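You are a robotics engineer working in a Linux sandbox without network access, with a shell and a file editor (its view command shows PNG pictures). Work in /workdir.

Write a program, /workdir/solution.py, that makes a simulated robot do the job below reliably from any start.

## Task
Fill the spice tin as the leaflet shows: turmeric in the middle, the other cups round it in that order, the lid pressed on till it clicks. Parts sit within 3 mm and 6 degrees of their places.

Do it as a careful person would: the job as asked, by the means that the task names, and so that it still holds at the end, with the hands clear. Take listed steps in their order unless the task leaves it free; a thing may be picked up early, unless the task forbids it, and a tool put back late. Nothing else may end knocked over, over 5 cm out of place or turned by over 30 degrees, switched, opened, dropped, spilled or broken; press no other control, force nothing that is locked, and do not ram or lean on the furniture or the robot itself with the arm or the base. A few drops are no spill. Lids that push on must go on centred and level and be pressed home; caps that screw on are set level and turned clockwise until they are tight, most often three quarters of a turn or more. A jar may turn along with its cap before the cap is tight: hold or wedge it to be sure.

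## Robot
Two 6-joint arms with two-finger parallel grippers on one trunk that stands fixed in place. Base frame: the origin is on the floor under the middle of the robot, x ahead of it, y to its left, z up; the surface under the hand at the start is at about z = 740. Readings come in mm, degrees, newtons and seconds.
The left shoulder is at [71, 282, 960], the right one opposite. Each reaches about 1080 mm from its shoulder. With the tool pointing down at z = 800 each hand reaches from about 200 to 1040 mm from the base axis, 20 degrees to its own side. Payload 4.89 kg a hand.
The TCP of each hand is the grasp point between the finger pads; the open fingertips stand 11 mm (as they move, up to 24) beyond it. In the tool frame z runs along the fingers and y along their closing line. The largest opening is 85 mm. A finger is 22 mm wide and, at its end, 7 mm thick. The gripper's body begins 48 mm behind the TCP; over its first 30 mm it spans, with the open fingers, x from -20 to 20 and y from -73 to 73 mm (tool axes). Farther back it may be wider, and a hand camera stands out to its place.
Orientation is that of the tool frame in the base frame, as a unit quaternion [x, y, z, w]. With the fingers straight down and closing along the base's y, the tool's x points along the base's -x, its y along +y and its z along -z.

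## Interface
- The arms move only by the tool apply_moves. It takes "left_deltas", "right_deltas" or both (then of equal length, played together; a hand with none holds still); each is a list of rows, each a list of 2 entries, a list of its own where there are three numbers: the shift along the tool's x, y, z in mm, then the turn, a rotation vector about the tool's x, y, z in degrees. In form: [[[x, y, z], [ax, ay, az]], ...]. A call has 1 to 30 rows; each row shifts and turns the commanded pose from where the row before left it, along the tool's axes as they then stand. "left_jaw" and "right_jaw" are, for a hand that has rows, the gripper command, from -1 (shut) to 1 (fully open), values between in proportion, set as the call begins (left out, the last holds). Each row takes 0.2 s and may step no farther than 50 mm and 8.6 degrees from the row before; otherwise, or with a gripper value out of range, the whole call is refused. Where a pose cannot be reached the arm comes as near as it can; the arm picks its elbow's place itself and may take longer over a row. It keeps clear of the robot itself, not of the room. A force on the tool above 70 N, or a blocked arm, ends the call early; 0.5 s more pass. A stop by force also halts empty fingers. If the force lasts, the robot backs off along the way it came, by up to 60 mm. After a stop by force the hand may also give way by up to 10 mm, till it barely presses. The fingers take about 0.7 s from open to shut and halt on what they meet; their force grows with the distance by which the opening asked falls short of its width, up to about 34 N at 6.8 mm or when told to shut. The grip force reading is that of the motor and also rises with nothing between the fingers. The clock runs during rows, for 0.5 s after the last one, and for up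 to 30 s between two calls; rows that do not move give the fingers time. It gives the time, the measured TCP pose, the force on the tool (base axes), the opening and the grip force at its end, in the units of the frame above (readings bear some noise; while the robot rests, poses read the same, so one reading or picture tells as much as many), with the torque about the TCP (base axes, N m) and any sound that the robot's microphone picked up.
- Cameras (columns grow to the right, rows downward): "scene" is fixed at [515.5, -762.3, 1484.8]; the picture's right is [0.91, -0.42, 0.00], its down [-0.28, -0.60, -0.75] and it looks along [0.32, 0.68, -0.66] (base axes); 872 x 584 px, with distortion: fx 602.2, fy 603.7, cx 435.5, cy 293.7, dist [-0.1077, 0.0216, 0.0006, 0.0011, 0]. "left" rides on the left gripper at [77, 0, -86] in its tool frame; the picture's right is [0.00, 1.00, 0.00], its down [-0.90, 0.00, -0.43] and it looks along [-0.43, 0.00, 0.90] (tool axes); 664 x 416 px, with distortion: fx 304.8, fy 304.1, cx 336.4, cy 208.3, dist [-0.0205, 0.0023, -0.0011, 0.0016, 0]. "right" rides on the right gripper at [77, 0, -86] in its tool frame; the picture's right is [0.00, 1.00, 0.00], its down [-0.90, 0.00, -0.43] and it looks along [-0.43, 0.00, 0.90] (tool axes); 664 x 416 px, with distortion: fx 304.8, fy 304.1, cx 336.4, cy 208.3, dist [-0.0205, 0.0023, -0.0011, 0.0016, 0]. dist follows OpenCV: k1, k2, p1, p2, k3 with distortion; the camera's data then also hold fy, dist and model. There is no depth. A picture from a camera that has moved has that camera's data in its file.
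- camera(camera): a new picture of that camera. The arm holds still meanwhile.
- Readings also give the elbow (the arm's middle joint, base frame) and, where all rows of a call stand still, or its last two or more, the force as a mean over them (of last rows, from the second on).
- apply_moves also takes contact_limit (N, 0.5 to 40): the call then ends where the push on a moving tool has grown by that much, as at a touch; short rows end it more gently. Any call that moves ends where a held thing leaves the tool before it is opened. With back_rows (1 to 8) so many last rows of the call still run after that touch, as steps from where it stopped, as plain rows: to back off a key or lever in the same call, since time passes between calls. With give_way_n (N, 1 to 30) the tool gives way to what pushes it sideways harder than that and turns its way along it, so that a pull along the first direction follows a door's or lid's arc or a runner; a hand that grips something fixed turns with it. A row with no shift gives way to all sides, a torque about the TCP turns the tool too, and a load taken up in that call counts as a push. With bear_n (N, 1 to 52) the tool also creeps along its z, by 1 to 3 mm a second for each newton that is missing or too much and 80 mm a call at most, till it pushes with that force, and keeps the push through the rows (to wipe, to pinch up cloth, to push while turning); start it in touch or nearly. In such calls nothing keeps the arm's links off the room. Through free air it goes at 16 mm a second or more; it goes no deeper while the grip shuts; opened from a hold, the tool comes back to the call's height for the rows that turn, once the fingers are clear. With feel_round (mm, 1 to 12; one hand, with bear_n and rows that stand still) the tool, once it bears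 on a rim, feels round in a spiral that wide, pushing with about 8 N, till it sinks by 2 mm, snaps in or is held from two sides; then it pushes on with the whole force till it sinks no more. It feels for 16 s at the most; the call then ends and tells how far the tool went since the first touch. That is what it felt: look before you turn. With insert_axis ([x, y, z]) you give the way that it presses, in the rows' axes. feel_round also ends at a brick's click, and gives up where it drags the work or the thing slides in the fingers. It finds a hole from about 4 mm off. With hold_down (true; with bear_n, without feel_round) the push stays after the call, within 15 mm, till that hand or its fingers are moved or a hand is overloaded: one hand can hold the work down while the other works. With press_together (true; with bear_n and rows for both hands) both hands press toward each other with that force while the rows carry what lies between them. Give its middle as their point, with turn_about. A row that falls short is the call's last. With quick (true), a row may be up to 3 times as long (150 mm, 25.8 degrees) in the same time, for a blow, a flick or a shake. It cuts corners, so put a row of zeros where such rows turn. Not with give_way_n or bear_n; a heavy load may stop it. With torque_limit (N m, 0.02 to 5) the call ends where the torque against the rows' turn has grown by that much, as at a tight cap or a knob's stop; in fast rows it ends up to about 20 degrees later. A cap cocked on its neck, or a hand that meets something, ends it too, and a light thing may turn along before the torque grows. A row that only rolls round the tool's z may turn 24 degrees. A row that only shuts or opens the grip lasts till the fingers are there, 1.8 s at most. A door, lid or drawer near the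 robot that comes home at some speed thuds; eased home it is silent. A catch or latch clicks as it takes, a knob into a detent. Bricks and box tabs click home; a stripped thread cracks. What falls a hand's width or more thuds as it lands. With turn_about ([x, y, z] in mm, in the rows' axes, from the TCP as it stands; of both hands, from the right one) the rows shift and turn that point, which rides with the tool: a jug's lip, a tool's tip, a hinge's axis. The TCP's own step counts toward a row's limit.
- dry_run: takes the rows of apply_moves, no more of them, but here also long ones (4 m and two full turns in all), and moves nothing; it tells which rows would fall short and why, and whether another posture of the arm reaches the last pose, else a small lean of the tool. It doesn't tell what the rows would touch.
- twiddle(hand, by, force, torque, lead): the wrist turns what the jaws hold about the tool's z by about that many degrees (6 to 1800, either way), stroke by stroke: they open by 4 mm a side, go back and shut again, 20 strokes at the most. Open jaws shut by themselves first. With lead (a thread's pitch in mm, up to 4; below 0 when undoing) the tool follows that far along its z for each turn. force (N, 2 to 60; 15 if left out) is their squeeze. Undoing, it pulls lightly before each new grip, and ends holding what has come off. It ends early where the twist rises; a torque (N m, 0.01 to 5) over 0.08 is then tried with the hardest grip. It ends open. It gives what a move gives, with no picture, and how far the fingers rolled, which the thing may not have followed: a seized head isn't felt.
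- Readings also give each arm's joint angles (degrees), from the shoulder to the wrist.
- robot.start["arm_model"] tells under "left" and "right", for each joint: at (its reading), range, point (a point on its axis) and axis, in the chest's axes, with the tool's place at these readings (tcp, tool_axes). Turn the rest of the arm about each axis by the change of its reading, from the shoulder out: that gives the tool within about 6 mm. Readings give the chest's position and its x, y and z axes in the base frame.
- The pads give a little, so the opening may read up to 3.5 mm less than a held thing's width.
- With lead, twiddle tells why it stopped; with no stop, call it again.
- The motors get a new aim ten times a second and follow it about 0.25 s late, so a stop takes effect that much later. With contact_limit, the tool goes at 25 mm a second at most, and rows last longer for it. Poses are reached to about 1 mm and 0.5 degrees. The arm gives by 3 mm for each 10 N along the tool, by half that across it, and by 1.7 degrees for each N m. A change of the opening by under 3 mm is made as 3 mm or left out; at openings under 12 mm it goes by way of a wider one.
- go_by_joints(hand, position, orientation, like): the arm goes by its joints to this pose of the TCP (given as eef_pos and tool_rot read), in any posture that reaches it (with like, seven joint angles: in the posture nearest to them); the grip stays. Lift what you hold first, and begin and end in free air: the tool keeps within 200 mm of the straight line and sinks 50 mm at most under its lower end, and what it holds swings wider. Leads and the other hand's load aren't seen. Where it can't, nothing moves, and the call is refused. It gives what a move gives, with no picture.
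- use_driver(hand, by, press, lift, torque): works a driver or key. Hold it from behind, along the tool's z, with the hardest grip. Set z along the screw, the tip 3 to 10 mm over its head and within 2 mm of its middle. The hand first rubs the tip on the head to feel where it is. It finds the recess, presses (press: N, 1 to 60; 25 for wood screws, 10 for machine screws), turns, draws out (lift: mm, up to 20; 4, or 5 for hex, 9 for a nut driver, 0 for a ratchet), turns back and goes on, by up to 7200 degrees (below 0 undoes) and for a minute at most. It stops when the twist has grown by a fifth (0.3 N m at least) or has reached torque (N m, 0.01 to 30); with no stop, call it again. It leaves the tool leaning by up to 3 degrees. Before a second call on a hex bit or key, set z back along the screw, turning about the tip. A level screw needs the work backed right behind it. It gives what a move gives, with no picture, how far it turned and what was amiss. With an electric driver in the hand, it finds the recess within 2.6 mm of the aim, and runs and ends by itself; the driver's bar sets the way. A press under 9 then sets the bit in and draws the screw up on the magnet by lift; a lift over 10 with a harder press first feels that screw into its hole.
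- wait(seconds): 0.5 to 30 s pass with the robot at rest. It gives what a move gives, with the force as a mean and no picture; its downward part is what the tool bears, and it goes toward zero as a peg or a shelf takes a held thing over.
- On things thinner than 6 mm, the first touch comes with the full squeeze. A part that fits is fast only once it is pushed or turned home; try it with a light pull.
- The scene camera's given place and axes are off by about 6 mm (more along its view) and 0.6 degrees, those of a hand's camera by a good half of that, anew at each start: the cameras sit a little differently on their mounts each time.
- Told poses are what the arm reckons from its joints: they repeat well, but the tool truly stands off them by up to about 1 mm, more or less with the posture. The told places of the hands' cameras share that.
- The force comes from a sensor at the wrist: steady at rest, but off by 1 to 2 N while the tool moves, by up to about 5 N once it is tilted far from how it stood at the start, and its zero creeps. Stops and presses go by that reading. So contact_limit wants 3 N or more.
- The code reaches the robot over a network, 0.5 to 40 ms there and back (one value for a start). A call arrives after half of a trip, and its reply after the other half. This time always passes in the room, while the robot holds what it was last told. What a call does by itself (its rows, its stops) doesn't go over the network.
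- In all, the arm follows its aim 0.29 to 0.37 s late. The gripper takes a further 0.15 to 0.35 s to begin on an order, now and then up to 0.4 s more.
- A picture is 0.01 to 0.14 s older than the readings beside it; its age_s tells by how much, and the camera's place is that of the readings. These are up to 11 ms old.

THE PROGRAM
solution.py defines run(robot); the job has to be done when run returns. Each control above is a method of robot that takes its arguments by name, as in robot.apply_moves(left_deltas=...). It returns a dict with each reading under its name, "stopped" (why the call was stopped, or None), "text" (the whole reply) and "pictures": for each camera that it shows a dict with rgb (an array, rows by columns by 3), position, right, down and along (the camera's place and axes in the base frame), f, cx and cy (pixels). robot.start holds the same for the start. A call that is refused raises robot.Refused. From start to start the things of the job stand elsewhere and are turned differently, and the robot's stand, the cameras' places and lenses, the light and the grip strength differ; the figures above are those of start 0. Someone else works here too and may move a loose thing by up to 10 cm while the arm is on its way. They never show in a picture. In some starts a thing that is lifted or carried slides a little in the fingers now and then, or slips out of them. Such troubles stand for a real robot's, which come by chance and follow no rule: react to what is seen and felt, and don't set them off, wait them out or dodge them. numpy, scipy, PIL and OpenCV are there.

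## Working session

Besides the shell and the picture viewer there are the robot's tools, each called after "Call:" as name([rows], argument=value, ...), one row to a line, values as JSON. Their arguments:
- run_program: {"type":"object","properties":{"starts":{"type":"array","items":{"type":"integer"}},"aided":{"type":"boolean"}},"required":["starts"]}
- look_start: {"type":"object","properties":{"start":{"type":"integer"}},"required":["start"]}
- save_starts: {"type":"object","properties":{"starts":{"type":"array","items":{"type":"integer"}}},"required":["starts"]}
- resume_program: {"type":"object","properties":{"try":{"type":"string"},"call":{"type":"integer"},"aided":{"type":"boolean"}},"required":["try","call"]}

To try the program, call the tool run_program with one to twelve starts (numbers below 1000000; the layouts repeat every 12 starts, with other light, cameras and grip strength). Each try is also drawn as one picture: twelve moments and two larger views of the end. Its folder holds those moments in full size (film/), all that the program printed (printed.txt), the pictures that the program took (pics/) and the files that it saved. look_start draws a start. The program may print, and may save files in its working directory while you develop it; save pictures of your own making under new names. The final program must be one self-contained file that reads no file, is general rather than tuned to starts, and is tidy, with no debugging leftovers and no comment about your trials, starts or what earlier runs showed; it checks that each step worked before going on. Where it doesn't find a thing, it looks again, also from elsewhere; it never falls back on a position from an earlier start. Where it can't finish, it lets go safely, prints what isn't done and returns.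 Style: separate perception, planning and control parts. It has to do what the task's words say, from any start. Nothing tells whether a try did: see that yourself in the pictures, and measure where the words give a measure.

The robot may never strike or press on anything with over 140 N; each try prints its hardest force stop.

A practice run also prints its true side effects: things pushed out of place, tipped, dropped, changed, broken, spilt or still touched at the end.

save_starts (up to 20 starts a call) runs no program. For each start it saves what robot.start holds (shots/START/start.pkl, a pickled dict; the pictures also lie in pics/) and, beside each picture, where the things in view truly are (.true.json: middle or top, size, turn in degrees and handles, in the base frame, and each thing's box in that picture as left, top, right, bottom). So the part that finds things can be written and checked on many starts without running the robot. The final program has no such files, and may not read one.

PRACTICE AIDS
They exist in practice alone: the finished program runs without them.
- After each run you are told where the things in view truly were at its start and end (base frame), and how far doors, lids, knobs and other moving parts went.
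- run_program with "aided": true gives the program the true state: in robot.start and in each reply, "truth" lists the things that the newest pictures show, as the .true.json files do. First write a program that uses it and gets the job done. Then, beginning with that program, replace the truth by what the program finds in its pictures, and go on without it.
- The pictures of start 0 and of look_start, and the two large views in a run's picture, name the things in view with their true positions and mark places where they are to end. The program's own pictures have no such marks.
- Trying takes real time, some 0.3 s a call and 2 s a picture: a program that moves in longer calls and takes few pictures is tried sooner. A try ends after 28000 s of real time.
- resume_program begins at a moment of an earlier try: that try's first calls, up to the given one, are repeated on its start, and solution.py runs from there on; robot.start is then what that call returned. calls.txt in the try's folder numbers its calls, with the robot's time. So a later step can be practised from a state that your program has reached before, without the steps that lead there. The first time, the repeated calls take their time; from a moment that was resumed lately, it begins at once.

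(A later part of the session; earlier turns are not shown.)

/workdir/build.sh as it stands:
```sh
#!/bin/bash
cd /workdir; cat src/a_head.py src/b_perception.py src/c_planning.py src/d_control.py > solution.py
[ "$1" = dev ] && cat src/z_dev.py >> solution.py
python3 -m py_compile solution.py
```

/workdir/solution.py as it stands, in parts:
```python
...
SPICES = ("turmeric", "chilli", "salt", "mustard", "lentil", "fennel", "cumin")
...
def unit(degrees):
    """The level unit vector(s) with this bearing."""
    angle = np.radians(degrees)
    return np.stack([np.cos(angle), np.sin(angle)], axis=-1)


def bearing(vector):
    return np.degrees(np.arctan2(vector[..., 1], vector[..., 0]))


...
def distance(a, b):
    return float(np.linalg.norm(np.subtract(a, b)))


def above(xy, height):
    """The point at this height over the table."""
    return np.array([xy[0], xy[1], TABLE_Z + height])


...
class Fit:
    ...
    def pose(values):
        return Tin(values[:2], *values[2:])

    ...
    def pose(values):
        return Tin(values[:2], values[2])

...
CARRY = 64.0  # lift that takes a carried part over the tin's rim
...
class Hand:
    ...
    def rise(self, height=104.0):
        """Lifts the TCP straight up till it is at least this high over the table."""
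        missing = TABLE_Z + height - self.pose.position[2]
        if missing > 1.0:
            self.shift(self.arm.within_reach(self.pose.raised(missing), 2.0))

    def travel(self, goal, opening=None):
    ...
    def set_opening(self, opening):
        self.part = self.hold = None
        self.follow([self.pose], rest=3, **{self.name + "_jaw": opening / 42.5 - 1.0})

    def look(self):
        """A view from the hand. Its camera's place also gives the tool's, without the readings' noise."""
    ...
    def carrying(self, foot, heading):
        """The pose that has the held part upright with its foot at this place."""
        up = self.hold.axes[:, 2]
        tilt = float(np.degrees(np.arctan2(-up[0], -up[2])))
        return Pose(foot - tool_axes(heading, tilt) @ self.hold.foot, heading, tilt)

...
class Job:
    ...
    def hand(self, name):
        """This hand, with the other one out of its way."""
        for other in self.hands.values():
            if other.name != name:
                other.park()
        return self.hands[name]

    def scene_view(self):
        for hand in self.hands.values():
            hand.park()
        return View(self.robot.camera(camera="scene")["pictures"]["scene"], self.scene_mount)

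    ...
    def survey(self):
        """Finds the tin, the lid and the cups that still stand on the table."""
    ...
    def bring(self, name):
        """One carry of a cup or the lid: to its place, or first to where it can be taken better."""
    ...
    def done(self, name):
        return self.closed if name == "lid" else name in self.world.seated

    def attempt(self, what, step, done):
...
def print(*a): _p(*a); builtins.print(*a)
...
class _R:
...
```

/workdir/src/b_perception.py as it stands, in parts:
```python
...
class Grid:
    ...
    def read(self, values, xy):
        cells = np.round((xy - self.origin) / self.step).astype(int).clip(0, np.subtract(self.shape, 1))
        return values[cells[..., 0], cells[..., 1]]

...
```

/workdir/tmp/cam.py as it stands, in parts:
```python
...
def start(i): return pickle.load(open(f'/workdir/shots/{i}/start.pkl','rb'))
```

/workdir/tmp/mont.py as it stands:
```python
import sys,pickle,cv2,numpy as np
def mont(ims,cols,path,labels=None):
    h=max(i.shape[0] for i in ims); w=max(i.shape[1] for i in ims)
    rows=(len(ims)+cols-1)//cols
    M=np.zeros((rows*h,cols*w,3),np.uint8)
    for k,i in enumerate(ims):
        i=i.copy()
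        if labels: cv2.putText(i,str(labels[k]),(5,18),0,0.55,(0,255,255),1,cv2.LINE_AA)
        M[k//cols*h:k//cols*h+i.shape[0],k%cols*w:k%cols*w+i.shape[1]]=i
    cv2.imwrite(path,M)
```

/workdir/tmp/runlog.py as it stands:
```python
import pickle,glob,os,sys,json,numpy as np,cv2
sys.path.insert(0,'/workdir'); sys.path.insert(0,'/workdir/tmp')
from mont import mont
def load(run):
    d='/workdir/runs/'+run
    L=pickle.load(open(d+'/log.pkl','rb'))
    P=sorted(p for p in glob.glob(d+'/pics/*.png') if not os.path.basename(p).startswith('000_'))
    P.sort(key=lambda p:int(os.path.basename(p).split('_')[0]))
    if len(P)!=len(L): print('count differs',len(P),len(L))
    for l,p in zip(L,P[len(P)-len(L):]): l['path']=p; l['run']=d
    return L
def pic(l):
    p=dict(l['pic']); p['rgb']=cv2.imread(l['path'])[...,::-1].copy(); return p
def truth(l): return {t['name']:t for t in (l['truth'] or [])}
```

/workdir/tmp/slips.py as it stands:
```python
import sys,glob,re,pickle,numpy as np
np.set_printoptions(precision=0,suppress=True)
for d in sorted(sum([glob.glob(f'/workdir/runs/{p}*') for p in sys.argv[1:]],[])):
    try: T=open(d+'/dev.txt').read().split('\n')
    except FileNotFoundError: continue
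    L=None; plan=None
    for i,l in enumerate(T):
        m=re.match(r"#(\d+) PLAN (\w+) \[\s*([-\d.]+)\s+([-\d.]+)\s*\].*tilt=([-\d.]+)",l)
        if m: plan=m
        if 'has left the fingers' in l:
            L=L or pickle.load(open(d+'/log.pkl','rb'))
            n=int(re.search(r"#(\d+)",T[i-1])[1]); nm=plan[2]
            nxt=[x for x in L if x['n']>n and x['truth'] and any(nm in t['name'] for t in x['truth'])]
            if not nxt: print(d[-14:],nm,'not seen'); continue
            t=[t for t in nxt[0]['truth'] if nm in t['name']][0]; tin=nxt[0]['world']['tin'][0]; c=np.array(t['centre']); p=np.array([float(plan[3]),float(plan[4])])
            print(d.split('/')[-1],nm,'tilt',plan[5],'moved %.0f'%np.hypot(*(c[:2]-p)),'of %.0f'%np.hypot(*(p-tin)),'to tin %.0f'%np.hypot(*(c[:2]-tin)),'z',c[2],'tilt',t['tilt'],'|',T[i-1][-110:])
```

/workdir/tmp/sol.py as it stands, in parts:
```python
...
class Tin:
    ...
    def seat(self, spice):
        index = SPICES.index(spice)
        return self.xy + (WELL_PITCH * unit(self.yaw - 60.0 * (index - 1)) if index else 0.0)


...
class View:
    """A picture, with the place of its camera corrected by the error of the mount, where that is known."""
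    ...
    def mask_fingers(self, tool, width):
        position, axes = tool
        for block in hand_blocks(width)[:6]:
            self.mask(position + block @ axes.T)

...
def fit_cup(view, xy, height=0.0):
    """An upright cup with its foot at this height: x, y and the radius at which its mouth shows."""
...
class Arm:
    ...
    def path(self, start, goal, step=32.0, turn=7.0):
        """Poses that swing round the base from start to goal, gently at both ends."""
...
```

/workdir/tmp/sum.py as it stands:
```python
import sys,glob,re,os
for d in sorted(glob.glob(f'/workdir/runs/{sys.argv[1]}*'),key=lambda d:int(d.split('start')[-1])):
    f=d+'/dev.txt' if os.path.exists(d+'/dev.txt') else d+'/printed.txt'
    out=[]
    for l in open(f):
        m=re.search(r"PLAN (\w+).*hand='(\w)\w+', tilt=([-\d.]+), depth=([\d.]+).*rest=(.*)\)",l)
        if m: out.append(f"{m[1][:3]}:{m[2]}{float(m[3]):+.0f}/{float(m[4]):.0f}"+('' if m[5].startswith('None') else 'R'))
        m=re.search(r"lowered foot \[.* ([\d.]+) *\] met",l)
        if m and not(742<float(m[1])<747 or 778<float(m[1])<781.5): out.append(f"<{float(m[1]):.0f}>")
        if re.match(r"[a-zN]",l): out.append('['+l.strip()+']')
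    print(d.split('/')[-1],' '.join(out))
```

```bash
cd /workdir && python3 tmp/sum.py 010 | cut -c1-260 | grep "<" ; python3 tmp/slips.py 010; cat > tmp/x_drop.py <<'EOF'

# ---- experiment: let a cup go over the tin ----
def run(robot):
    robot=_R(robot)
    job=Job(robot); rng=np.random.default_rng(int(robot.start['pictures']['scene']['rgb'].sum()))
    job.attempt("survey", job.prepare, lambda: all(h.mount is not None for h in job.hands.values()))
    k=rng.choice([0,1,2,4,5])
    for name in SPICES[:k]:
        job.attempt(name, lambda:(job.survey(),job.bring(name)), lambda: job.done(name))
    def drop(hand,spice,transfer):
        tin=job.world.tin.xy; d=hand.pose.position[:2]-tin; r=rng.uniform(20,122)
        xy=tin+r*unit(bearing(d)+rng.uniform(-15,15))
        hand.travel(hand.carrying(above(xy,CARRY),hand.pose.heading))
        hand.set_opening(62.0); hand.rise(150.0); v=hand.look(); 
        t=_ST['truth'][spice+' cup']; builtins.print('DROP k',k,'r',round(r),'->',round(distance(t['centre'][:2],tin)),t['centre'][2],t['tilt'])
        raise StopIteration
    job.seat_cup=drop
    try: job.attempt(SPICES[k], lambda:(job.survey(),job.bring(SPICES[k])), lambda: False)
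    except StopIteration: pass
    job.scene_view()
    pickle.dump(_LOG,open('log.pkl','wb'))
EOF
./build.sh dev && cat tmp/x_drop.py >> solution.py
```

```text
010_start73 tur:l+0/15 chi:r-25/15 sal:l+8/15 mus:l+0/15 len:l-15/15 fen:l+0/15 cum:l+0/9 <757> <757> <756> lid:r+0/15
010_start82 tur:l+0/15 chi:l+0/15 sal:l+0/15 mus:l-15/15 <747> len:l+22/12 fen:l+0/15 cum:l+0/9 lid:r+15/15
010_start61 cumin tilt 0.0 moved 2 of 155 to tin 157 z 759.0 tilt 0 | 6.8 ['stopped in row 5 (left hand): the held thing left the tool; the commanded pose is now the measured one']
```

Call:
run_program(starts=[101,102,103,104,105,106,107,108,109,110,111,112], aided=true)

```text
start 101: the program ran to its end; ended at 146 s after 72 calls; force stops 0; side effects: none; picture: runs/011_start101/film.png
truly, at the start (base frame, mm): spice tin middle [774.0, 4.0, 764.0], turned -89.0 degrees; turmeric cup middle [661.0, 231.0, 759.0], turned 142.0 degrees; chilli cup middle [925.0, -88.0, 759.0], turned -101.0 degrees; salt cup middle [965.0, 149.0, 759.0], turned 55.0 degrees; mustard cup middle [771.0, 166.0, 759.0], turned -109.0 degrees; lentil cup middle [643.0, 342.0, 759.0], turned 76.0 degrees; fennel cup middle [862.0, 264.0, 759.0], turned -59.0 degrees; cumin cup middle [873.0, 450.0, 759.0], turned -167.0 degrees; spice tin lid middle [710.0, -308.0, 757.0], turned 178.0 degrees
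truly, at the end (base frame, mm): spice tin middle [774.0, 4.0, 764.0], turned -89.0 degrees; turmeric cup middle [774.0, 4.0, 764.0], turned 126.0 degrees; chilli cup middle [833.0, 4.0, 764.0], turned -94.0 degrees; salt cup middle [803.0, 56.0, 774.0], turned 40.0 degrees; mustard cup middle [771.0, 166.0, 759.0], turned -109.0 degrees; lentil cup middle [643.0, 342.0, 759.0], turned 76.0 degrees; fennel cup middle [862.0, 264.0, 759.0], turned -59.0 degrees; cumin cup middle [873.0, 450.0, 759.0], turned -167.0 degrees; spice tin lid middle [710.0, -308.0, 757.0], turned 178.0 degrees
DROP k 2 r 51 -> 60 774.0 76

start 102: the program ran to its end; ended at 264 s after 137 calls; force stops 0; side effects: none; picture: runs/011_start102/film.png
truly, at the start (base frame, mm): spice tin middle [835.0, 0.0, 764.0], turned -90.0 degrees; turmeric cup middle [812.0, 220.0, 759.0], turned -53.0 degrees; chilli cup middle [982.0, 23.0, 759.0], turned -14.0 degrees; salt cup middle [980.0, 187.0, 759.0], turned 53.0 degrees; mustard cup middle [673.0, -25.0, 759.0], turned 121.0 degrees; lentil cup middle [655.0, 79.0, 759.0], turned -128.0 degrees; fennel cup middle [927.0, 339.0, 759.0], turned -67.0 degrees; cumin cup middle [686.0, 225.0, 759.0], turned -85.0 degrees; spice tin lid middle [754.0, -251.0, 757.0], turned 11.0 degrees
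truly, at the end (base frame, mm): spice tin middle [835.0, 0.0, 764.0], turned -90.0 degrees; turmeric cup middle [835.0, 0.0, 764.0], turned -69.0 degrees; chilli cup middle [895.0, 1.0, 764.0], turned -5.0 degrees; salt cup middle [865.0, -52.0, 764.0], turned -11.0 degrees; mustard cup middle [805.0, -52.0, 764.0], turned 17.0 degrees; lentil cup middle [776.0, 0.0, 764.0], turned 8.0 degrees; fennel cup middle [866.0, 53.0, 764.0], turned -69.0 degrees; cumin cup middle [686.0, 225.0, 759.0], turned -85.0 degrees; spice tin lid middle [754.0, -251.0, 757.0], turned 11.0 degrees
DROP k 5 r 60 -> 62 764.0 0

start 103: the program ran to its end; ended at 78 s after 32 calls; force stops 0; side effects: none; picture: runs/011_start103/film.png
truly, at the start (base frame, mm): spice tin middle [874.0, 20.0, 764.0], turned -92.0 degrees; turmeric cup middle [929.0, 198.0, 759.0], turned -135.0 degrees; chilli cup middle [715.0, 372.0, 759.0], turned -172.0 degrees; salt cup middle [1004.0, 356.0, 759.0], turned 42.0 degrees; mustard cup middle [768.0, 274.0, 759.0], turned -14.0 degrees; lentil cup middle [922.0, 298.0, 759.0], turned 154.0 degrees; fennel cup middle [844.0, 295.0, 759.0], turned 112.0 degrees; cumin cup middle [1022.0, -43.0, 759.0], turned -69.0 degrees; spice tin lid middle [904.0, -273.0, 757.0], turned -120.0 degrees
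truly, at the end (base frame, mm): spice tin middle [874.0, 20.0, 764.0], turned -92.0 degrees; turmeric cup middle [874.0, 20.0, 774.0], turned -153.0 degrees; chilli cup middle [715.0, 372.0, 759.0], turned -172.0 degrees; salt cup middle [1004.0, 356.0, 759.0], turned 42.0 degrees; mustard cup middle [768.0, 274.0, 759.0], turned -14.0 degrees; lentil cup middle [922.0, 298.0, 759.0], turned 154.0 degrees; fennel cup middle [844.0, 295.0, 759.0], turned 112.0 degrees; cumin cup middle [1022.0, -43.0, 759.0], turned -69.0 degrees; spice tin lid middle [904.0, -273.0, 757.0], turned -120.0 degrees
DROP k 0 r 31 -> 0 774.0 60

start 104: the program ran to its end; ended at 116 s after 54 calls; force stops 0; side effects: none; picture: runs/011_start104/film.png
truly, at the start (base frame, mm): spice tin middle [868.0, -38.0, 764.0], turned -72.0 degrees; turmeric cup middle [648.0, 181.0, 759.0], turned 140.0 degrees; chilli cup middle [699.0, 367.0, 759.0], turned 3.0 degrees; salt cup middle [938.0, 290.0, 759.0], turned -25.0 degrees; mustard cup middle [694.0, 55.0, 759.0], turned 45.0 degrees; lentil cup middle [753.0, 254.0, 759.0], turned -5.0 degrees; fennel cup middle [966.0, 396.0, 759.0], turned 2.0 degrees; cumin cup middle [738.0, 179.0, 759.0], turned 23.0 degrees; spice tin lid middle [773.0, -356.0, 757.0], turned 140.0 degrees
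truly, at the end (base frame, mm): spice tin middle [868.0, -38.0, 764.0], turned -72.0 degrees; turmeric cup middle [868.0, -38.0, 764.0], turned 119.0 degrees; chilli cup middle [855.0, 27.0, 779.0], turned -1.0 degrees; salt cup middle [938.0, 290.0, 759.0], turned -25.0 degrees; mustard cup middle [694.0, 55.0, 759.0], turned 45.0 degrees; lentil cup middle [753.0, 254.0, 759.0], turned -5.0 degrees; fennel cup middle [966.0, 396.0, 759.0], turned 2.0 degrees; cumin cup middle [738.0, 179.0, 759.0], turned 23.0 degrees; spice tin lid middle [773.0, -356.0, 757.0], turned 140.0 degrees
DROP k 1 r 67 -> 65 779.0 0

start 105: the program ran to its end; ended at 300 s after 154 calls; force stops 0; side effects: none; picture: runs/011_start105/film.png
truly, at the start (base frame, mm): spice tin middle [661.0, 106.0, 764.0], turned -161.0 degrees; turmeric cup middle [884.0, 322.0, 759.0], turned -120.0 degrees; chilli cup middle [977.0, 385.0, 759.0], turned 158.0 degrees; salt cup middle [780.0, 364.0, 759.0], turned -29.0 degrees; mustard cup middle [848.0, 181.0, 759.0], turned 12.0 degrees; lentil cup middle [619.0, 276.0, 759.0], turned 75.0 degrees; fennel cup middle [1010.0, 113.0, 759.0], turned 8.0 degrees; cumin cup middle [951.0, 197.0, 759.0], turned 13.0 degrees; spice tin lid middle [802.0, -265.0, 757.0], turned 158.0 degrees
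truly, at the end (base frame, mm): spice tin middle [633.0, 12.0, 764.0], turned -162.0 degrees; turmeric cup middle [633.0, 12.0, 764.0], turned -148.0 degrees; chilli cup middle [690.0, -1.0, 764.0], turned 121.0 degrees; salt cup middle [652.0, -46.0, 764.0], turned -117.0 degrees; mustard cup middle [593.0, -32.0, 764.0], turned -120.0 degrees; lentil cup middle [574.0, 25.0, 764.0], turned -177.0 degrees; fennel cup middle [750.0, 73.0, 764.0], turned -64.0 degrees; cumin cup middle [951.0, 197.0, 759.0], turned 13.0 degrees; spice tin lid middle [802.0, -265.0, 757.0], turned 158.0 degrees
survey: the left camera's views of the tin don't agree
fennel: the cup has left the fingers
DROP k 5 r 103 -> 132 764.0 90

start 106: the program ran to its end; ended at 225 s after 115 calls; force stops 0; side effects: none; picture: runs/011_start106/film.png
truly, at the start (base frame, mm): spice tin middle [839.0, 113.0, 764.0], turned -89.0 degrees; turmeric cup middle [741.0, 363.0, 759.0], turned 31.0 degrees; chilli cup middle [577.0, 144.0, 759.0], turned -92.0 degrees; salt cup middle [835.0, 394.0, 759.0], turned -3.0 degrees; mustard cup middle [1024.0, 441.0, 759.0], turned -102.0 degrees; lentil cup middle [1057.0, 365.0, 759.0], turned -5.0 degrees; fennel cup middle [941.0, 398.0, 759.0], turned 36.0 degrees; cumin cup middle [910.0, 288.0, 759.0], turned -97.0 degrees; spice tin lid middle [850.0, -176.0, 757.0], turned 144.0 degrees
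truly, at the end (base frame, mm): spice tin middle [839.0, 113.0, 764.0], turned -89.0 degrees; turmeric cup middle [839.0, 113.0, 764.0], turned 11.0 degrees; chilli cup middle [899.0, 113.0, 764.0], turned -89.0 degrees; salt cup middle [870.0, 61.0, 764.0], turned -79.0 degrees; mustard cup middle [810.0, 60.0, 764.0], turned -26.0 degrees; lentil cup middle [867.0, 164.0, 774.0], turned -45.0 degrees; fennel cup middle [941.0, 398.0, 759.0], turned 36.0 degrees; cumin cup middle [910.0, 288.0, 759.0], turned -97.0 degrees; spice tin lid middle [850.0, -176.0, 757.0], turned 144.0 degrees
DROP k 4 r 24 -> 60 774.0 90

start 107: the program ran to its end; ended at 73 s after 33 calls; force stops 0; side effects: none; picture: runs/011_start107/film.png
truly, at the start (base frame, mm): spice tin middle [754.0, -51.0, 764.0], turned -86.0 degrees; turmeric cup middle [807.0, 188.0, 759.0], turned -89.0 degrees; chilli cup middle [629.0, 264.0, 759.0], turned -45.0 degrees; salt cup middle [953.0, 330.0, 759.0], turned 150.0 degrees; mustard cup middle [738.0, 293.0, 759.0], turned -113.0 degrees; lentil cup middle [980.0, 221.0, 759.0], turned -13.0 degrees; fennel cup middle [695.0, 151.0, 759.0], turned 125.0 degrees; cumin cup middle [944.0, 59.0, 759.0], turned 111.0 degrees; spice tin lid middle [851.0, -307.0, 757.0], turned 69.0 degrees
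truly, at the end (base frame, mm): spice tin middle [754.0, -51.0, 764.0], turned -86.0 degrees; turmeric cup middle [777.0, 105.0, 764.0], turned 152.0 degrees; chilli cup middle [629.0, 264.0, 759.0], turned -45.0 degrees; salt cup middle [953.0, 330.0, 759.0], turned 150.0 degrees; mustard cup middle [738.0, 293.0, 759.0], turned -113.0 degrees; lentil cup middle [980.0, 221.0, 759.0], turned -13.0 degrees; fennel cup middle [695.0, 151.0, 759.0], turned 125.0 degrees; cumin cup middle [944.0, 59.0, 759.0], turned 111.0 degrees; spice tin lid middle [851.0, -307.0, 757.0], turned 69.0 degrees
DROP k 0 r 117 -> 158 764.0 90

start 108: the program ran to its end; ended at 78 s after 33 calls; force stops 0; side effects: none; picture: runs/011_start108/film.png
truly, at the start (base frame, mm): spice tin middle [898.0, -80.0, 764.0], turned -90.0 degrees; turmeric cup middle [613.0, 19.0, 759.0], turned 104.0 degrees; chilli cup middle [1081.0, 190.0, 759.0], turned 128.0 degrees; salt cup middle [822.0, 225.0, 759.0], turned -125.0 degrees; mustard cup middle [757.0, 300.0, 759.0], turned 177.0 degrees; lentil cup middle [742.0, -92.0, 759.0], turned 175.0 degrees; fennel cup middle [905.0, 185.0, 759.0], turned -44.0 degrees; cumin cup middle [728.0, 231.0, 759.0], turned 5.0 degrees; spice tin lid middle [726.0, -352.0, 757.0], turned 107.0 degrees
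truly, at the end (base frame, mm): spice tin middle [898.0, -80.0, 764.0], turned -90.0 degrees; turmeric cup middle [840.0, -49.0, 779.0], turned 88.0 degrees; chilli cup middle [1081.0, 190.0, 759.0], turned 128.0 degrees; salt cup middle [822.0, 225.0, 759.0], turned -125.0 degrees; mustard cup middle [757.0, 300.0, 759.0], turned 177.0 degrees; lentil cup middle [742.0, -92.0, 759.0], turned 175.0 degrees; fennel cup middle [905.0, 185.0, 759.0], turned -44.0 degrees; cumin cup middle [728.0, 231.0, 759.0], turned 5.0 degrees; spice tin lid middle [726.0, -352.0, 757.0], turned 107.0 degrees
DROP k 0 r 59 -> 65 779.0 0

start 109: the program ran to its end; ended at 341 s after 175 calls; force stops 0; side effects: none; picture: runs/011_start109/film.png
truly, at the start (base frame, mm): spice tin middle [801.0, 5.0, 764.0], turned -88.0 degrees; turmeric cup middle [691.0, 251.0, 759.0], turned -127.0 degrees; chilli cup middle [1008.0, -78.0, 759.0], turned -99.0 degrees; salt cup middle [792.0, 313.0, 759.0], turned 48.0 degrees; mustard cup middle [954.0, 308.0, 759.0], turned 172.0 degrees; lentil cup middle [950.0, 117.0, 759.0], turned -64.0 degrees; fennel cup middle [849.0, 400.0, 759.0], turned -162.0 degrees; cumin cup middle [775.0, 157.0, 759.0], turned 166.0 degrees; spice tin lid middle [907.0, -331.0, 757.0], turned -75.0 degrees
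truly, at the end (base frame, mm): spice tin middle [801.0, 5.0, 764.0], turned -88.0 degrees; turmeric cup middle [801.0, 4.0, 764.0], turned -157.0 degrees; chilli cup middle [860.0, 7.0, 764.0], turned -150.0 degrees; salt cup middle [833.0, -46.0, 764.0], turned -19.0 degrees; mustard cup middle [774.0, -48.0, 764.0], turned 48.0 degrees; lentil cup middle [740.0, 2.0, 764.0], turned 0.0 degrees; fennel cup middle [796.0, 55.0, 779.0], turned -161.0 degrees; cumin cup middle [775.0, 157.0, 759.0], turned 166.0 degrees; spice tin lid middle [907.0, -331.0, 757.0], turned -75.0 degrees
turmeric: the cup has left the fingers
turmeric: the cup has left the fingers
chilli: the cup has left the fingers
DROP k 5 r 45 -> 51 779.0 0

start 110: the program ran to its end; ended at 230 s after 118 calls; force stops 0; side effects: none; picture: runs/011_start110/film.png
truly, at the start (base frame, mm): spice tin middle [790.0, -45.0, 764.0], turned 178.0 degrees; turmeric cup middle [723.0, 122.0, 759.0], turned 168.0 degrees; chilli cup middle [850.0, 406.0, 759.0], turned 151.0 degrees; salt cup middle [924.0, 293.0, 759.0], turned -58.0 degrees; mustard cup middle [878.0, 174.0, 759.0], turned -28.0 degrees; lentil cup middle [1017.0, -18.0, 759.0], turned -173.0 degrees; fennel cup middle [1050.0, 94.0, 759.0], turned -62.0 degrees; cumin cup middle [770.0, 250.0, 759.0], turned -116.0 degrees; spice tin lid middle [761.0, -315.0, 757.0], turned 46.0 degrees
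truly, at the end (base frame, mm): spice tin middle [790.0, -45.0, 764.0], turned 178.0 degrees; turmeric cup middle [790.0, -46.0, 764.0], turned 156.0 degrees; chilli cup middle [843.0, -17.0, 764.0], turned 155.0 degrees; salt cup middle [841.0, -78.0, 764.0], turned -102.0 degrees; mustard cup middle [787.0, -105.0, 764.0], turned -120.0 degrees; lentil cup middle [928.0, -73.0, 764.0], turned -101.0 degrees; fennel cup middle [1050.0, 94.0, 759.0], turned -62.0 degrees; cumin cup middle [770.0, 250.0, 759.0], turned -116.0 degrees; spice tin lid middle [761.0, -315.0, 757.0], turned 46.0 degrees
DROP k 4 r 103 -> 141 764.0 90

start 111: the program ran to its end; ended at 146 s after 67 calls; force stops 0; side effects: none; picture: runs/011_start111/film.png
truly, at the start (base frame, mm): spice tin middle [855.0, -62.0, 764.0], turned -88.0 degrees; turmeric cup middle [708.0, 219.0, 759.0], turned 180.0 degrees; chilli cup middle [997.0, 83.0, 759.0], turned -4.0 degrees; salt cup middle [807.0, 375.0, 759.0], turned -40.0 degrees; mustard cup middle [950.0, 316.0, 759.0], turned 54.0 degrees; lentil cup middle [803.0, 85.0, 759.0], turned 71.0 degrees; fennel cup middle [807.0, 172.0, 759.0], turned -62.0 degrees; cumin cup middle [888.0, 123.0, 759.0], turned -120.0 degrees; spice tin lid middle [794.0, -371.0, 757.0], turned -30.0 degrees
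truly, at the end (base frame, mm): spice tin middle [855.0, -62.0, 764.0], turned -88.0 degrees; turmeric cup middle [856.0, -62.0, 764.0], turned 151.0 degrees; chilli cup middle [1008.0, 142.0, 759.0], turned -69.0 degrees; salt cup middle [807.0, 375.0, 759.0], turned -40.0 degrees; mustard cup middle [950.0, 316.0, 759.0], turned 54.0 degrees; lentil cup middle [803.0, 85.0, 759.0], turned 71.0 degrees; fennel cup middle [807.0, 172.0, 759.0], turned -62.0 degrees; cumin cup middle [888.0, 123.0, 759.0], turned -120.0 degrees; spice tin lid middle [794.0, -371.0, 757.0], turned -30.0 degrees
turmeric: the fingers didn't close on the turmeric
DROP k 1 r 105 -> 255 759.0 180

start 112: the program ran to its end; ended at 144 s after 74 calls; force stops 0; side effects: none; picture: runs/011_start112/film.png
truly, at the start (base frame, mm): spice tin middle [858.0, 84.0, 764.0], turned -98.0 degrees; turmeric cup middle [656.0, 93.0, 759.0], turned -173.0 degrees; chilli cup middle [655.0, 304.0, 759.0], turned 60.0 degrees; salt cup middle [909.0, 276.0, 759.0], turned -31.0 degrees; mustard cup middle [801.0, 318.0, 759.0], turned 88.0 degrees; lentil cup middle [1020.0, 324.0, 759.0], turned -20.0 degrees; fennel cup middle [880.0, 417.0, 759.0], turned -122.0 degrees; cumin cup middle [628.0, 199.0, 759.0], turned 107.0 degrees; spice tin lid middle [886.0, -224.0, 757.0], turned -117.0 degrees
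truly, at the end (base frame, mm): spice tin middle [858.0, 84.0, 764.0], turned -98.0 degrees; turmeric cup middle [858.0, 83.0, 764.0], turned -169.0 degrees; chilli cup middle [917.0, 76.0, 764.0], turned 48.0 degrees; salt cup middle [877.0, 145.0, 779.0], turned -32.0 degrees; mustard cup middle [801.0, 318.0, 759.0], turned 88.0 degrees; lentil cup middle [1020.0, 324.0, 759.0], turned -20.0 degrees; fennel cup middle [880.0, 417.0, 759.0], turned -122.0 degrees; cumin cup middle [628.0, 199.0, 759.0], turned 107.0 degrees; spice tin lid middle [886.0, -224.0, 757.0], turned -117.0 degrees
DROP k 2 r 64 -> 64 779.0 0
```

```bash
cd /workdir && cat > tmp/slips2.py <<'EOF'
import sys,glob,re,pickle,numpy as np
np.set_printoptions(precision=0,suppress=True)
for d in sorted(sum([glob.glob(f'/workdir/runs/{p}*') for p in sys.argv[1:]],[])):
    try: T=open(d+'/dev.txt').read().split('\n')
    except FileNotFoundError: T=open(d+'/printed.txt').read().split('\n')
    L=None; plan=None; lastfit=None
    for i,l in enumerate(T):
        m=re.match(r"#(\d+) PLAN (\w+) \[\s*([-\d.]+)\s+([-\d.]+)\s*\].*tilt=([-\d.]+)",l)
        if m: plan=m
        m=re.match(r"\s+#(\d+) fit_(cup|lid)",l)
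        if m: lastfit=int(m[1])
        if 'left the tool' in l:
            L=L or pickle.load(open(d+'/log.pkl','rb'))
            m=re.search(r"#(\d+) \w+ \[([-\d.]+), ([-\d.]+), ([-\d.]+)\].*row (\d+)",l); n=int(m[1]); pos=np.array(m.groups()[1:4],float); nm=plan[2]
            prev=[x for x in L if x['n']<n][-1]
            nxt=[x for x in L if x['n']>n and x['truth'] and any(nm in t['name'] for t in x['truth'])]
            t=[t for t in nxt[0]['truth'] if nm in t['name']][0]; tin=nxt[0]['world']['tin'][0]; c=np.array(t['centre']); p=np.array([float(plan[3]),float(plan[4])])
            others=[np.hypot(*(np.array(o['centre'][:2])-c[:2])) for o in nxt[0]['truth'] if 'cup' in o['name'] and nm not in o['name']]
            print(d.split('/')[-1],nm[:4],'call+',n-prev['n'],'row',m[5],'hand moved',pos-prev['tool'][0],'cup moved %.0f'%np.hypot(*(c[:2]-p)),'of %.0f'%np.hypot(*(p-tin)),'to tin %.0f'%np.hypot(*(c[:2]-tin)),'to cup %.0f'%min(others or [0]),'tilt',t['tilt'])
EOF
python3 tmp/slips2.py 00 01
```

```text
Traceback (most recent call last):
  File "/workdir/tmp/slips2.py", line 4, in <module>
    try: T=open(d+'/dev.txt').read().split('\n')
           ~~~~^^^^^^^^^^^^^^
FileNotFoundError: [Errno 2] No such file or directory: '/workdir/runs/002_start2/dev.txt'

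During handling of the above exception, another exception occurred:

Traceback (most recent call last):
  File "/workdir/tmp/slips2.py", line 5, in <module>
    except FileNotFoundError: T=open(d+'/printed.txt').read().split('\n')
                                ~~~~^^^^^^^^^^^^^^^^^^
FileNotFoundError: [Errno 2] No such file or directory: '/workdir/runs/002_start2/printed.txt'
```

```bash
cd /workdir && python3 tmp/slips2.py 007 008 009 010 011
```

```text
007_start4 fenn call+ 2 row 13 hand moved [ -30. -236.   64.] cup moved 198 of 332 to tin 135 to cup 135 tilt 0
008_start1 salt call+ 1 row 6 hand moved [-0. -0. 64.] cup moved 41 of 312 to tin 272 to cup 121 tilt 0
008_start1 lent call+ 2 row 14 hand moved [-89. -30.  64.] cup moved 64 of 190 to tin 128 to cup 91 tilt 0
008_start10 salt call+ 1 row 5 hand moved [-0.  0. 56.] cup moved 14 of 271 to tin 273 to cup 113 tilt 0
008_start10 lid call+ 1 row 6 hand moved [-0.  0. 65.] cup moved 3 of 280 to tin 281 to cup 230 tilt 0
009_start22 turm call+ 1 row 5 hand moved [ 0. -0. 55.] cup moved 13 of 266 to tin 277 to cup 97 tilt 0
009_start22 must call+ 1 row 5 hand moved [ 1.  0. 55.] cup moved 16 of 371 to tin 383 to cup 92 tilt 0
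009_start28 turm call+ 1 row 6 hand moved [-0.  0. 64.] cup moved 29 of 203 to tin 175 to cup 126 tilt 0
009_start40 must call+ 2 row 10 hand moved [  20. -106.   64.] cup moved 111 of 240 to tin 142 to cup 142 tilt 0
009_start52 turm call+ 1 row 5 hand moved [-0.  0. 57.] cup moved 23 of 201 to tin 198 to cup 91 tilt 0
010_start61 cumi call+ 1 row 5 hand moved [-0.  0. 61.] cup moved 2 of 155 to tin 157 to cup 104 tilt 0
011_start105 fenn call+ 1 row 6 hand moved [-0. -0. 64.] cup moved 9 of 393 to tin 397 to cup 114 tilt 0
011_start109 turm call+ 2 row 5 hand moved [ 41. -68.  64.] cup moved 20 of 269 to tin 249 to cup 105 tilt 0
011_start109 turm call+ 1 row 5 hand moved [-0. -0. 61.] cup moved 23 of 248 to tin 269 to cup 107 tilt 0
011_start109 chil call+ 1 row 5 hand moved [-1. -0. 51.] cup moved 8 of 223 to tin 228 to cup 212 tilt 0
```

```bash
cd /workdir && sed -n '/PLAN cumin/,/PLAN lid/p' runs/010_start73/dev.txt | cut -c1-200; echo; sed -n '/PLAN lentil/,/PLAN fennel/p' runs/009_start28/dev.txt | cut -c1-200
```

```text
#146 PLAN cumin [773.05 157.81] Transfer(grip=Grip(hand='left', tilt=0.0, depth=9.0), pick_heading=np.float64(-32.0), place_heading=np.float64(64.0), rest=None)
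   #152 fit_cup [774.86 158.96  22.97] d[-0.57  0.06 -0.23] sup 0.81/102 
   #155 <genexpr> [-0.17  0.04  0.03  0.07 -0.04] d[-0.17  0.04  0.03] sup 0.86/108 
   #155 <genexpr> [-0.17  0.04  0.03  0.07 -0.04] d[-0.17  0.04  0.03] sup 0.86/108 
   #155 fit_tin [800.89   5.06   2.42  -0.  ] d[0.33 0.   0.09] sup 0.87/344 ([801.0, 5.0, 764.0], 0, -88.0)
   #158 fit_tin [800.75   5.05   2.34  -0.  ] d[-0.14 -0.01 -0.08] sup 0.85/282 ([801.0, 5.0, 764.0], 0, -88.0)
   #160 left [829.6, 57.6, 806.9] F[-0.9, -0.2, 0.6] w46.8 ['stopped in row 7 (left the force on the tool changed by as much as w']
   #160 lowered foot [828.45  57.95 757.25] met True seats Tin(xy=array([800.75,   5.05]), yaw=np.float64(2.33807145896831), rise=np.float64(-0.00010223707856947038))
   #164 <genexpr> [-0.09  0.03  0.27 -1.1   0.05] d[-0.09  0.03  0.27] sup 0.90/113 
   #164 <genexpr> [-0.07  0.02  0.29 -1.23  0.03] d[-0.07  0.02  0.29] sup 0.90/113 
   #164 fit_tin [800.87   4.83   2.46  -0.  ] d[ 0.12 -0.21  0.12] sup 0.88/341 ([801.0, 5.0, 764.0], 0, -88.0)
   #167 fit_tin [800.96   5.16   2.35  -0.  ] d[ 0.09 -0.53 -0.11] sup 0.82/273 ([801.0, 5.0, 764.0], 0, -88.0)
   #169 left [829.9, 57.9, 806.7] F[-0.5, -0.4, 0.4] w46.8 ['stopped in row 7 (left the force on the tool changed by as much as w']
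   #169 lowered foot [828.66  58.05 756.82] met True seats Tin(xy=array([800.96,   5.16]), yaw=np.float64(2.34939049163087), rise=np.float64(-0.0006285544177533997))
   #173 <genexpr> [-0.07  0.03  0.24 -1.06  0.06] d[-0.07  0.03  0.24] sup 0.89/112 
   #173 <genexpr> [-0.05  0.01  0.25 -1.2   0.04] d[-0.05  0.01  0.25] sup 0.88/111 
   #173 fit_tin [800.95   5.04   2.37  -0.  ] d[-0.   -0.13  0.02] sup 0.86/343 ([801.0, 5.0, 764.0], 0, -88.0)
   #176 fit_tin [800.72   4.98   2.38  -0.  ] d[-0.23 -0.06  0.01] sup 0.84/283 ([801.0, 5.0, 764.0], 0, -88.0)
   #178 left [829.3, 58.3, 806.3] F[0.3, -0.4, -1.1] w46.8 ['stopped in row 7 (left the force on the tool changed by as much as w']
   #178 lowered foot [828.17  58.37 756.45] met True seats Tin(xy=array([800.72,   4.98]), yaw=np.float64(2.3793632657384087), rise=np.float64(-0.0004837939529352411))
   #182 <genexpr> [-0.07 -0.    0.2  -0.99  0.04] d[-0.07 -0.    0.2 ] sup 0.92/116 
   #182 <genexpr> [-0.06  0.    0.24 -1.15  0.03] d[-0.06  0.    0.24] sup 0.91/115 
   #182 fit_tin [800.77   5.1    2.37  -0.  ] d[ 0.05  0.12 -0.01] sup 0.86/341 ([801.0, 5.0, 764.0], 0, -88.0)
   #185 fit_tin [800.82   5.04   2.35  -0.  ] d[ 0.05 -0.06 -0.02] sup 0.83/273 ([801.0, 5.0, 764.0], 0, -88.0)
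   #187 left [829.1, 57.2, 794.4] F[0.4, 0.4, 0.9] w46.8 ['stopped in row 12 (lef: the force on the tool changed by as much as ']
   #187 lowered foot [827.69  57.5  744.6 ] met True seats Tin(xy=array([800.82,   5.04]), yaw=np.float64(2.3536800633205432), rise=np.float64(-0.0004939558842074342))
   #191 fit_tin [800.9    4.59   2.53  -0.  ] d[0.08 0.41 0.17] sup 0.77/339 ([801.0, 5.0, 764.0], 0, -88.0)
#193 PLAN lid [ 907.67 -333.11] Transfer(grip=Grip(hand='right', tilt=0.0, depth=15.0), pick_heading=np.float64(-4.0), place_heading=np.float64(20.0), rest=None)

#103 PLAN lentil [1023.23  327.09] Transfer(grip=Grip(hand='left', tilt=15.0, depth=15.0), pick_heading=np.float64(0.0), place_heading=np.float64(-12.0), rest=None)
   #109 fit_cup [1020.49  323.56   23.1 ] d[-0.18  0.35 -0.1 ] sup 0.86/110 
   #112 <genexpr> [-0.19 -0.05  0.34  0.34 -0.06] d[-0.19 -0.05  0.34] sup 0.88/113 
   #112 <genexpr> [-0.19 -0.05  0.34  0.34 -0.06] d[-0.19 -0.05  0.34] sup 0.88/113 
   #112 fit_tin [858.88  84.46  -7.5    0.  ] d[ 0.05  0.13 -0.33] sup 0.92/205 ([858.0, 84.0, 764.0], 0, -98.0)
   #115 fit_tin [859.8   84.7   -7.38   0.  ] d[0.92 0.24 0.13] sup 0.70/156 ([858.0, 84.0, 764.0], 0, -98.0)
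   #117 left [796.9, 92.9, 801.7] F[0.1, -0.3, 0.9] w47.9 ['stopped in row 7 (left the force on the tool changed by as much as w']
   #117 lowered foot [799.96  91.96 757.45] met True seats Tin(xy=array([859.8,  84.7]), yaw=np.float64(-7.377391675490725))
   #121 <genexpr> [-0.16 -0.05  0.46 -0.62 -0.01] d[-0.16 -0.05  0.46] sup 0.91/116 
   #121 <genexpr> [-0.16 -0.05  0.46 -0.62 -0.01] d[-0.16 -0.05  0.46] sup 0.91/116 
   #121 fit_tin [858.93  84.35  -7.44   0.  ] d[-0.02 -0.35 -0.06] sup 0.92/202 ([858.0, 84.0, 764.0], 0, -98.0)
   #124 fit_tin [859.95  84.63  -7.27   0.  ] d[1.03 0.28 0.18] sup 0.70/158 ([858.0, 84.0, 764.0], 0, -98.0)
   #126 left [796.9, 92.8, 789.5] F[1.0, -0.8, 1.4] w47.9 ['stopped in row 14 (lef: the force on the tool changed by as much as ']
   #126 lowered foot [799.74  91.64 745.08] met True seats Tin(xy=array([859.95,  84.63]), yaw=np.float64(-7.265907110516757))
   #130 fit_tin [859.29  84.24  -7.42  -0.  ] d[ 0.19 -0.38 -0.16] sup 0.90/385 ([858.0, 84.0, 764.0], 0, -98.0)
#132 PLAN fennel [882.02 420.43] Transfer(grip=Grip(hand='left', tilt=0.0, depth=15.0), pick_heading=np.float64(8.0), place_heading=np.float64(96.0), rest=None)
```

```bash
cd /workdir && cat > tmp/s1.py <<'EOF'
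# seated check stats: fit_cup at the seat after release, and at empty wells
import sys; sys.path.insert(0,'/workdir/tmp')
from runlog import *
import sol as S
np.set_printoptions(precision=2,suppress=True,linewidth=200)
A=[];B=[]
for run in sorted(os.path.basename(d) for d in glob.glob('/workdir/runs/009_*')+glob.glob('/workdir/runs/010_*')):
    for l in load(run):
        if l['who'][-2]!='seat_cup': continue
        v=S.View(pic(l),l['mount'],l['table']); v.mask_fingers(l['tool'],l['width']); w=l['world']; tin=S.Tin(*w['tin']); sp=w['seated'][-1]
        f=S.fit_cup(v,tin.seat(sp),S.TIN_FLOOR); d=S.distance(f.values[:2],tin.seat(sp)); A.append((f.support,f.count,d))
        if f.support<.7 or d>2: print(run,sp,A[-1])
        if sp!='cumin':
            e=S.SPICES[len(w['seated'])]; f=S.fit_cup(v,tin.seat(e),S.TIN_FLOOR); B.append((f.support,f.count,S.distance(f.values[:2],tin.seat(e))))
            if B[-1][0]>.5 and B[-1][2]<3: print('empty',run,e,B[-1])
print(np.percentile(A,[0,5,50,95,100],axis=0)); print(np.percentile(B,[0,5,50,95,100],axis=0))
EOF
python3 tmp/s1.py
```

```text
empty 009_start22 lentil (np.float64(0.574468085106383), 54, 2.7754702824691853)
009_start34 salt (np.float64(0.7254901960784313), 74, 5.266347554675374)
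009_start40 mustard (np.float64(0.696078431372549), 71, 0.3763529528968027)
009_start47 lentil (np.float64(0.6862745098039216), 70, 0.7086510063622365)
009_start49 salt (np.float64(0.696078431372549), 71, 0.3927247625105357)
009_start49 mustard (np.float64(0.696078431372549), 71, 0.5756597715911126)
010_start73 mustard (np.float64(0.696078431372549), 71, 1.008436179228239)
010_start76 salt (np.float64(0.6862745098039216), 70, 0.7107110593519215)
010_start82 salt (np.float64(0.6237623762376238), 63, 5.799537640596351)
[[  0.62  63.     0.03]
 [  0.72  72.     0.18]
 [  0.82  84.     0.57]
 [  1.    97.65   1.21]
 [  1.   102.     5.8 ]]
[[ 0.28 16.    2.78]
 [ 0.34 24.    4.18]
 [ 0.49 47.    7.28]
 [ 0.62 58.    9.11]
 [ 0.85 63.   10.34]]
```

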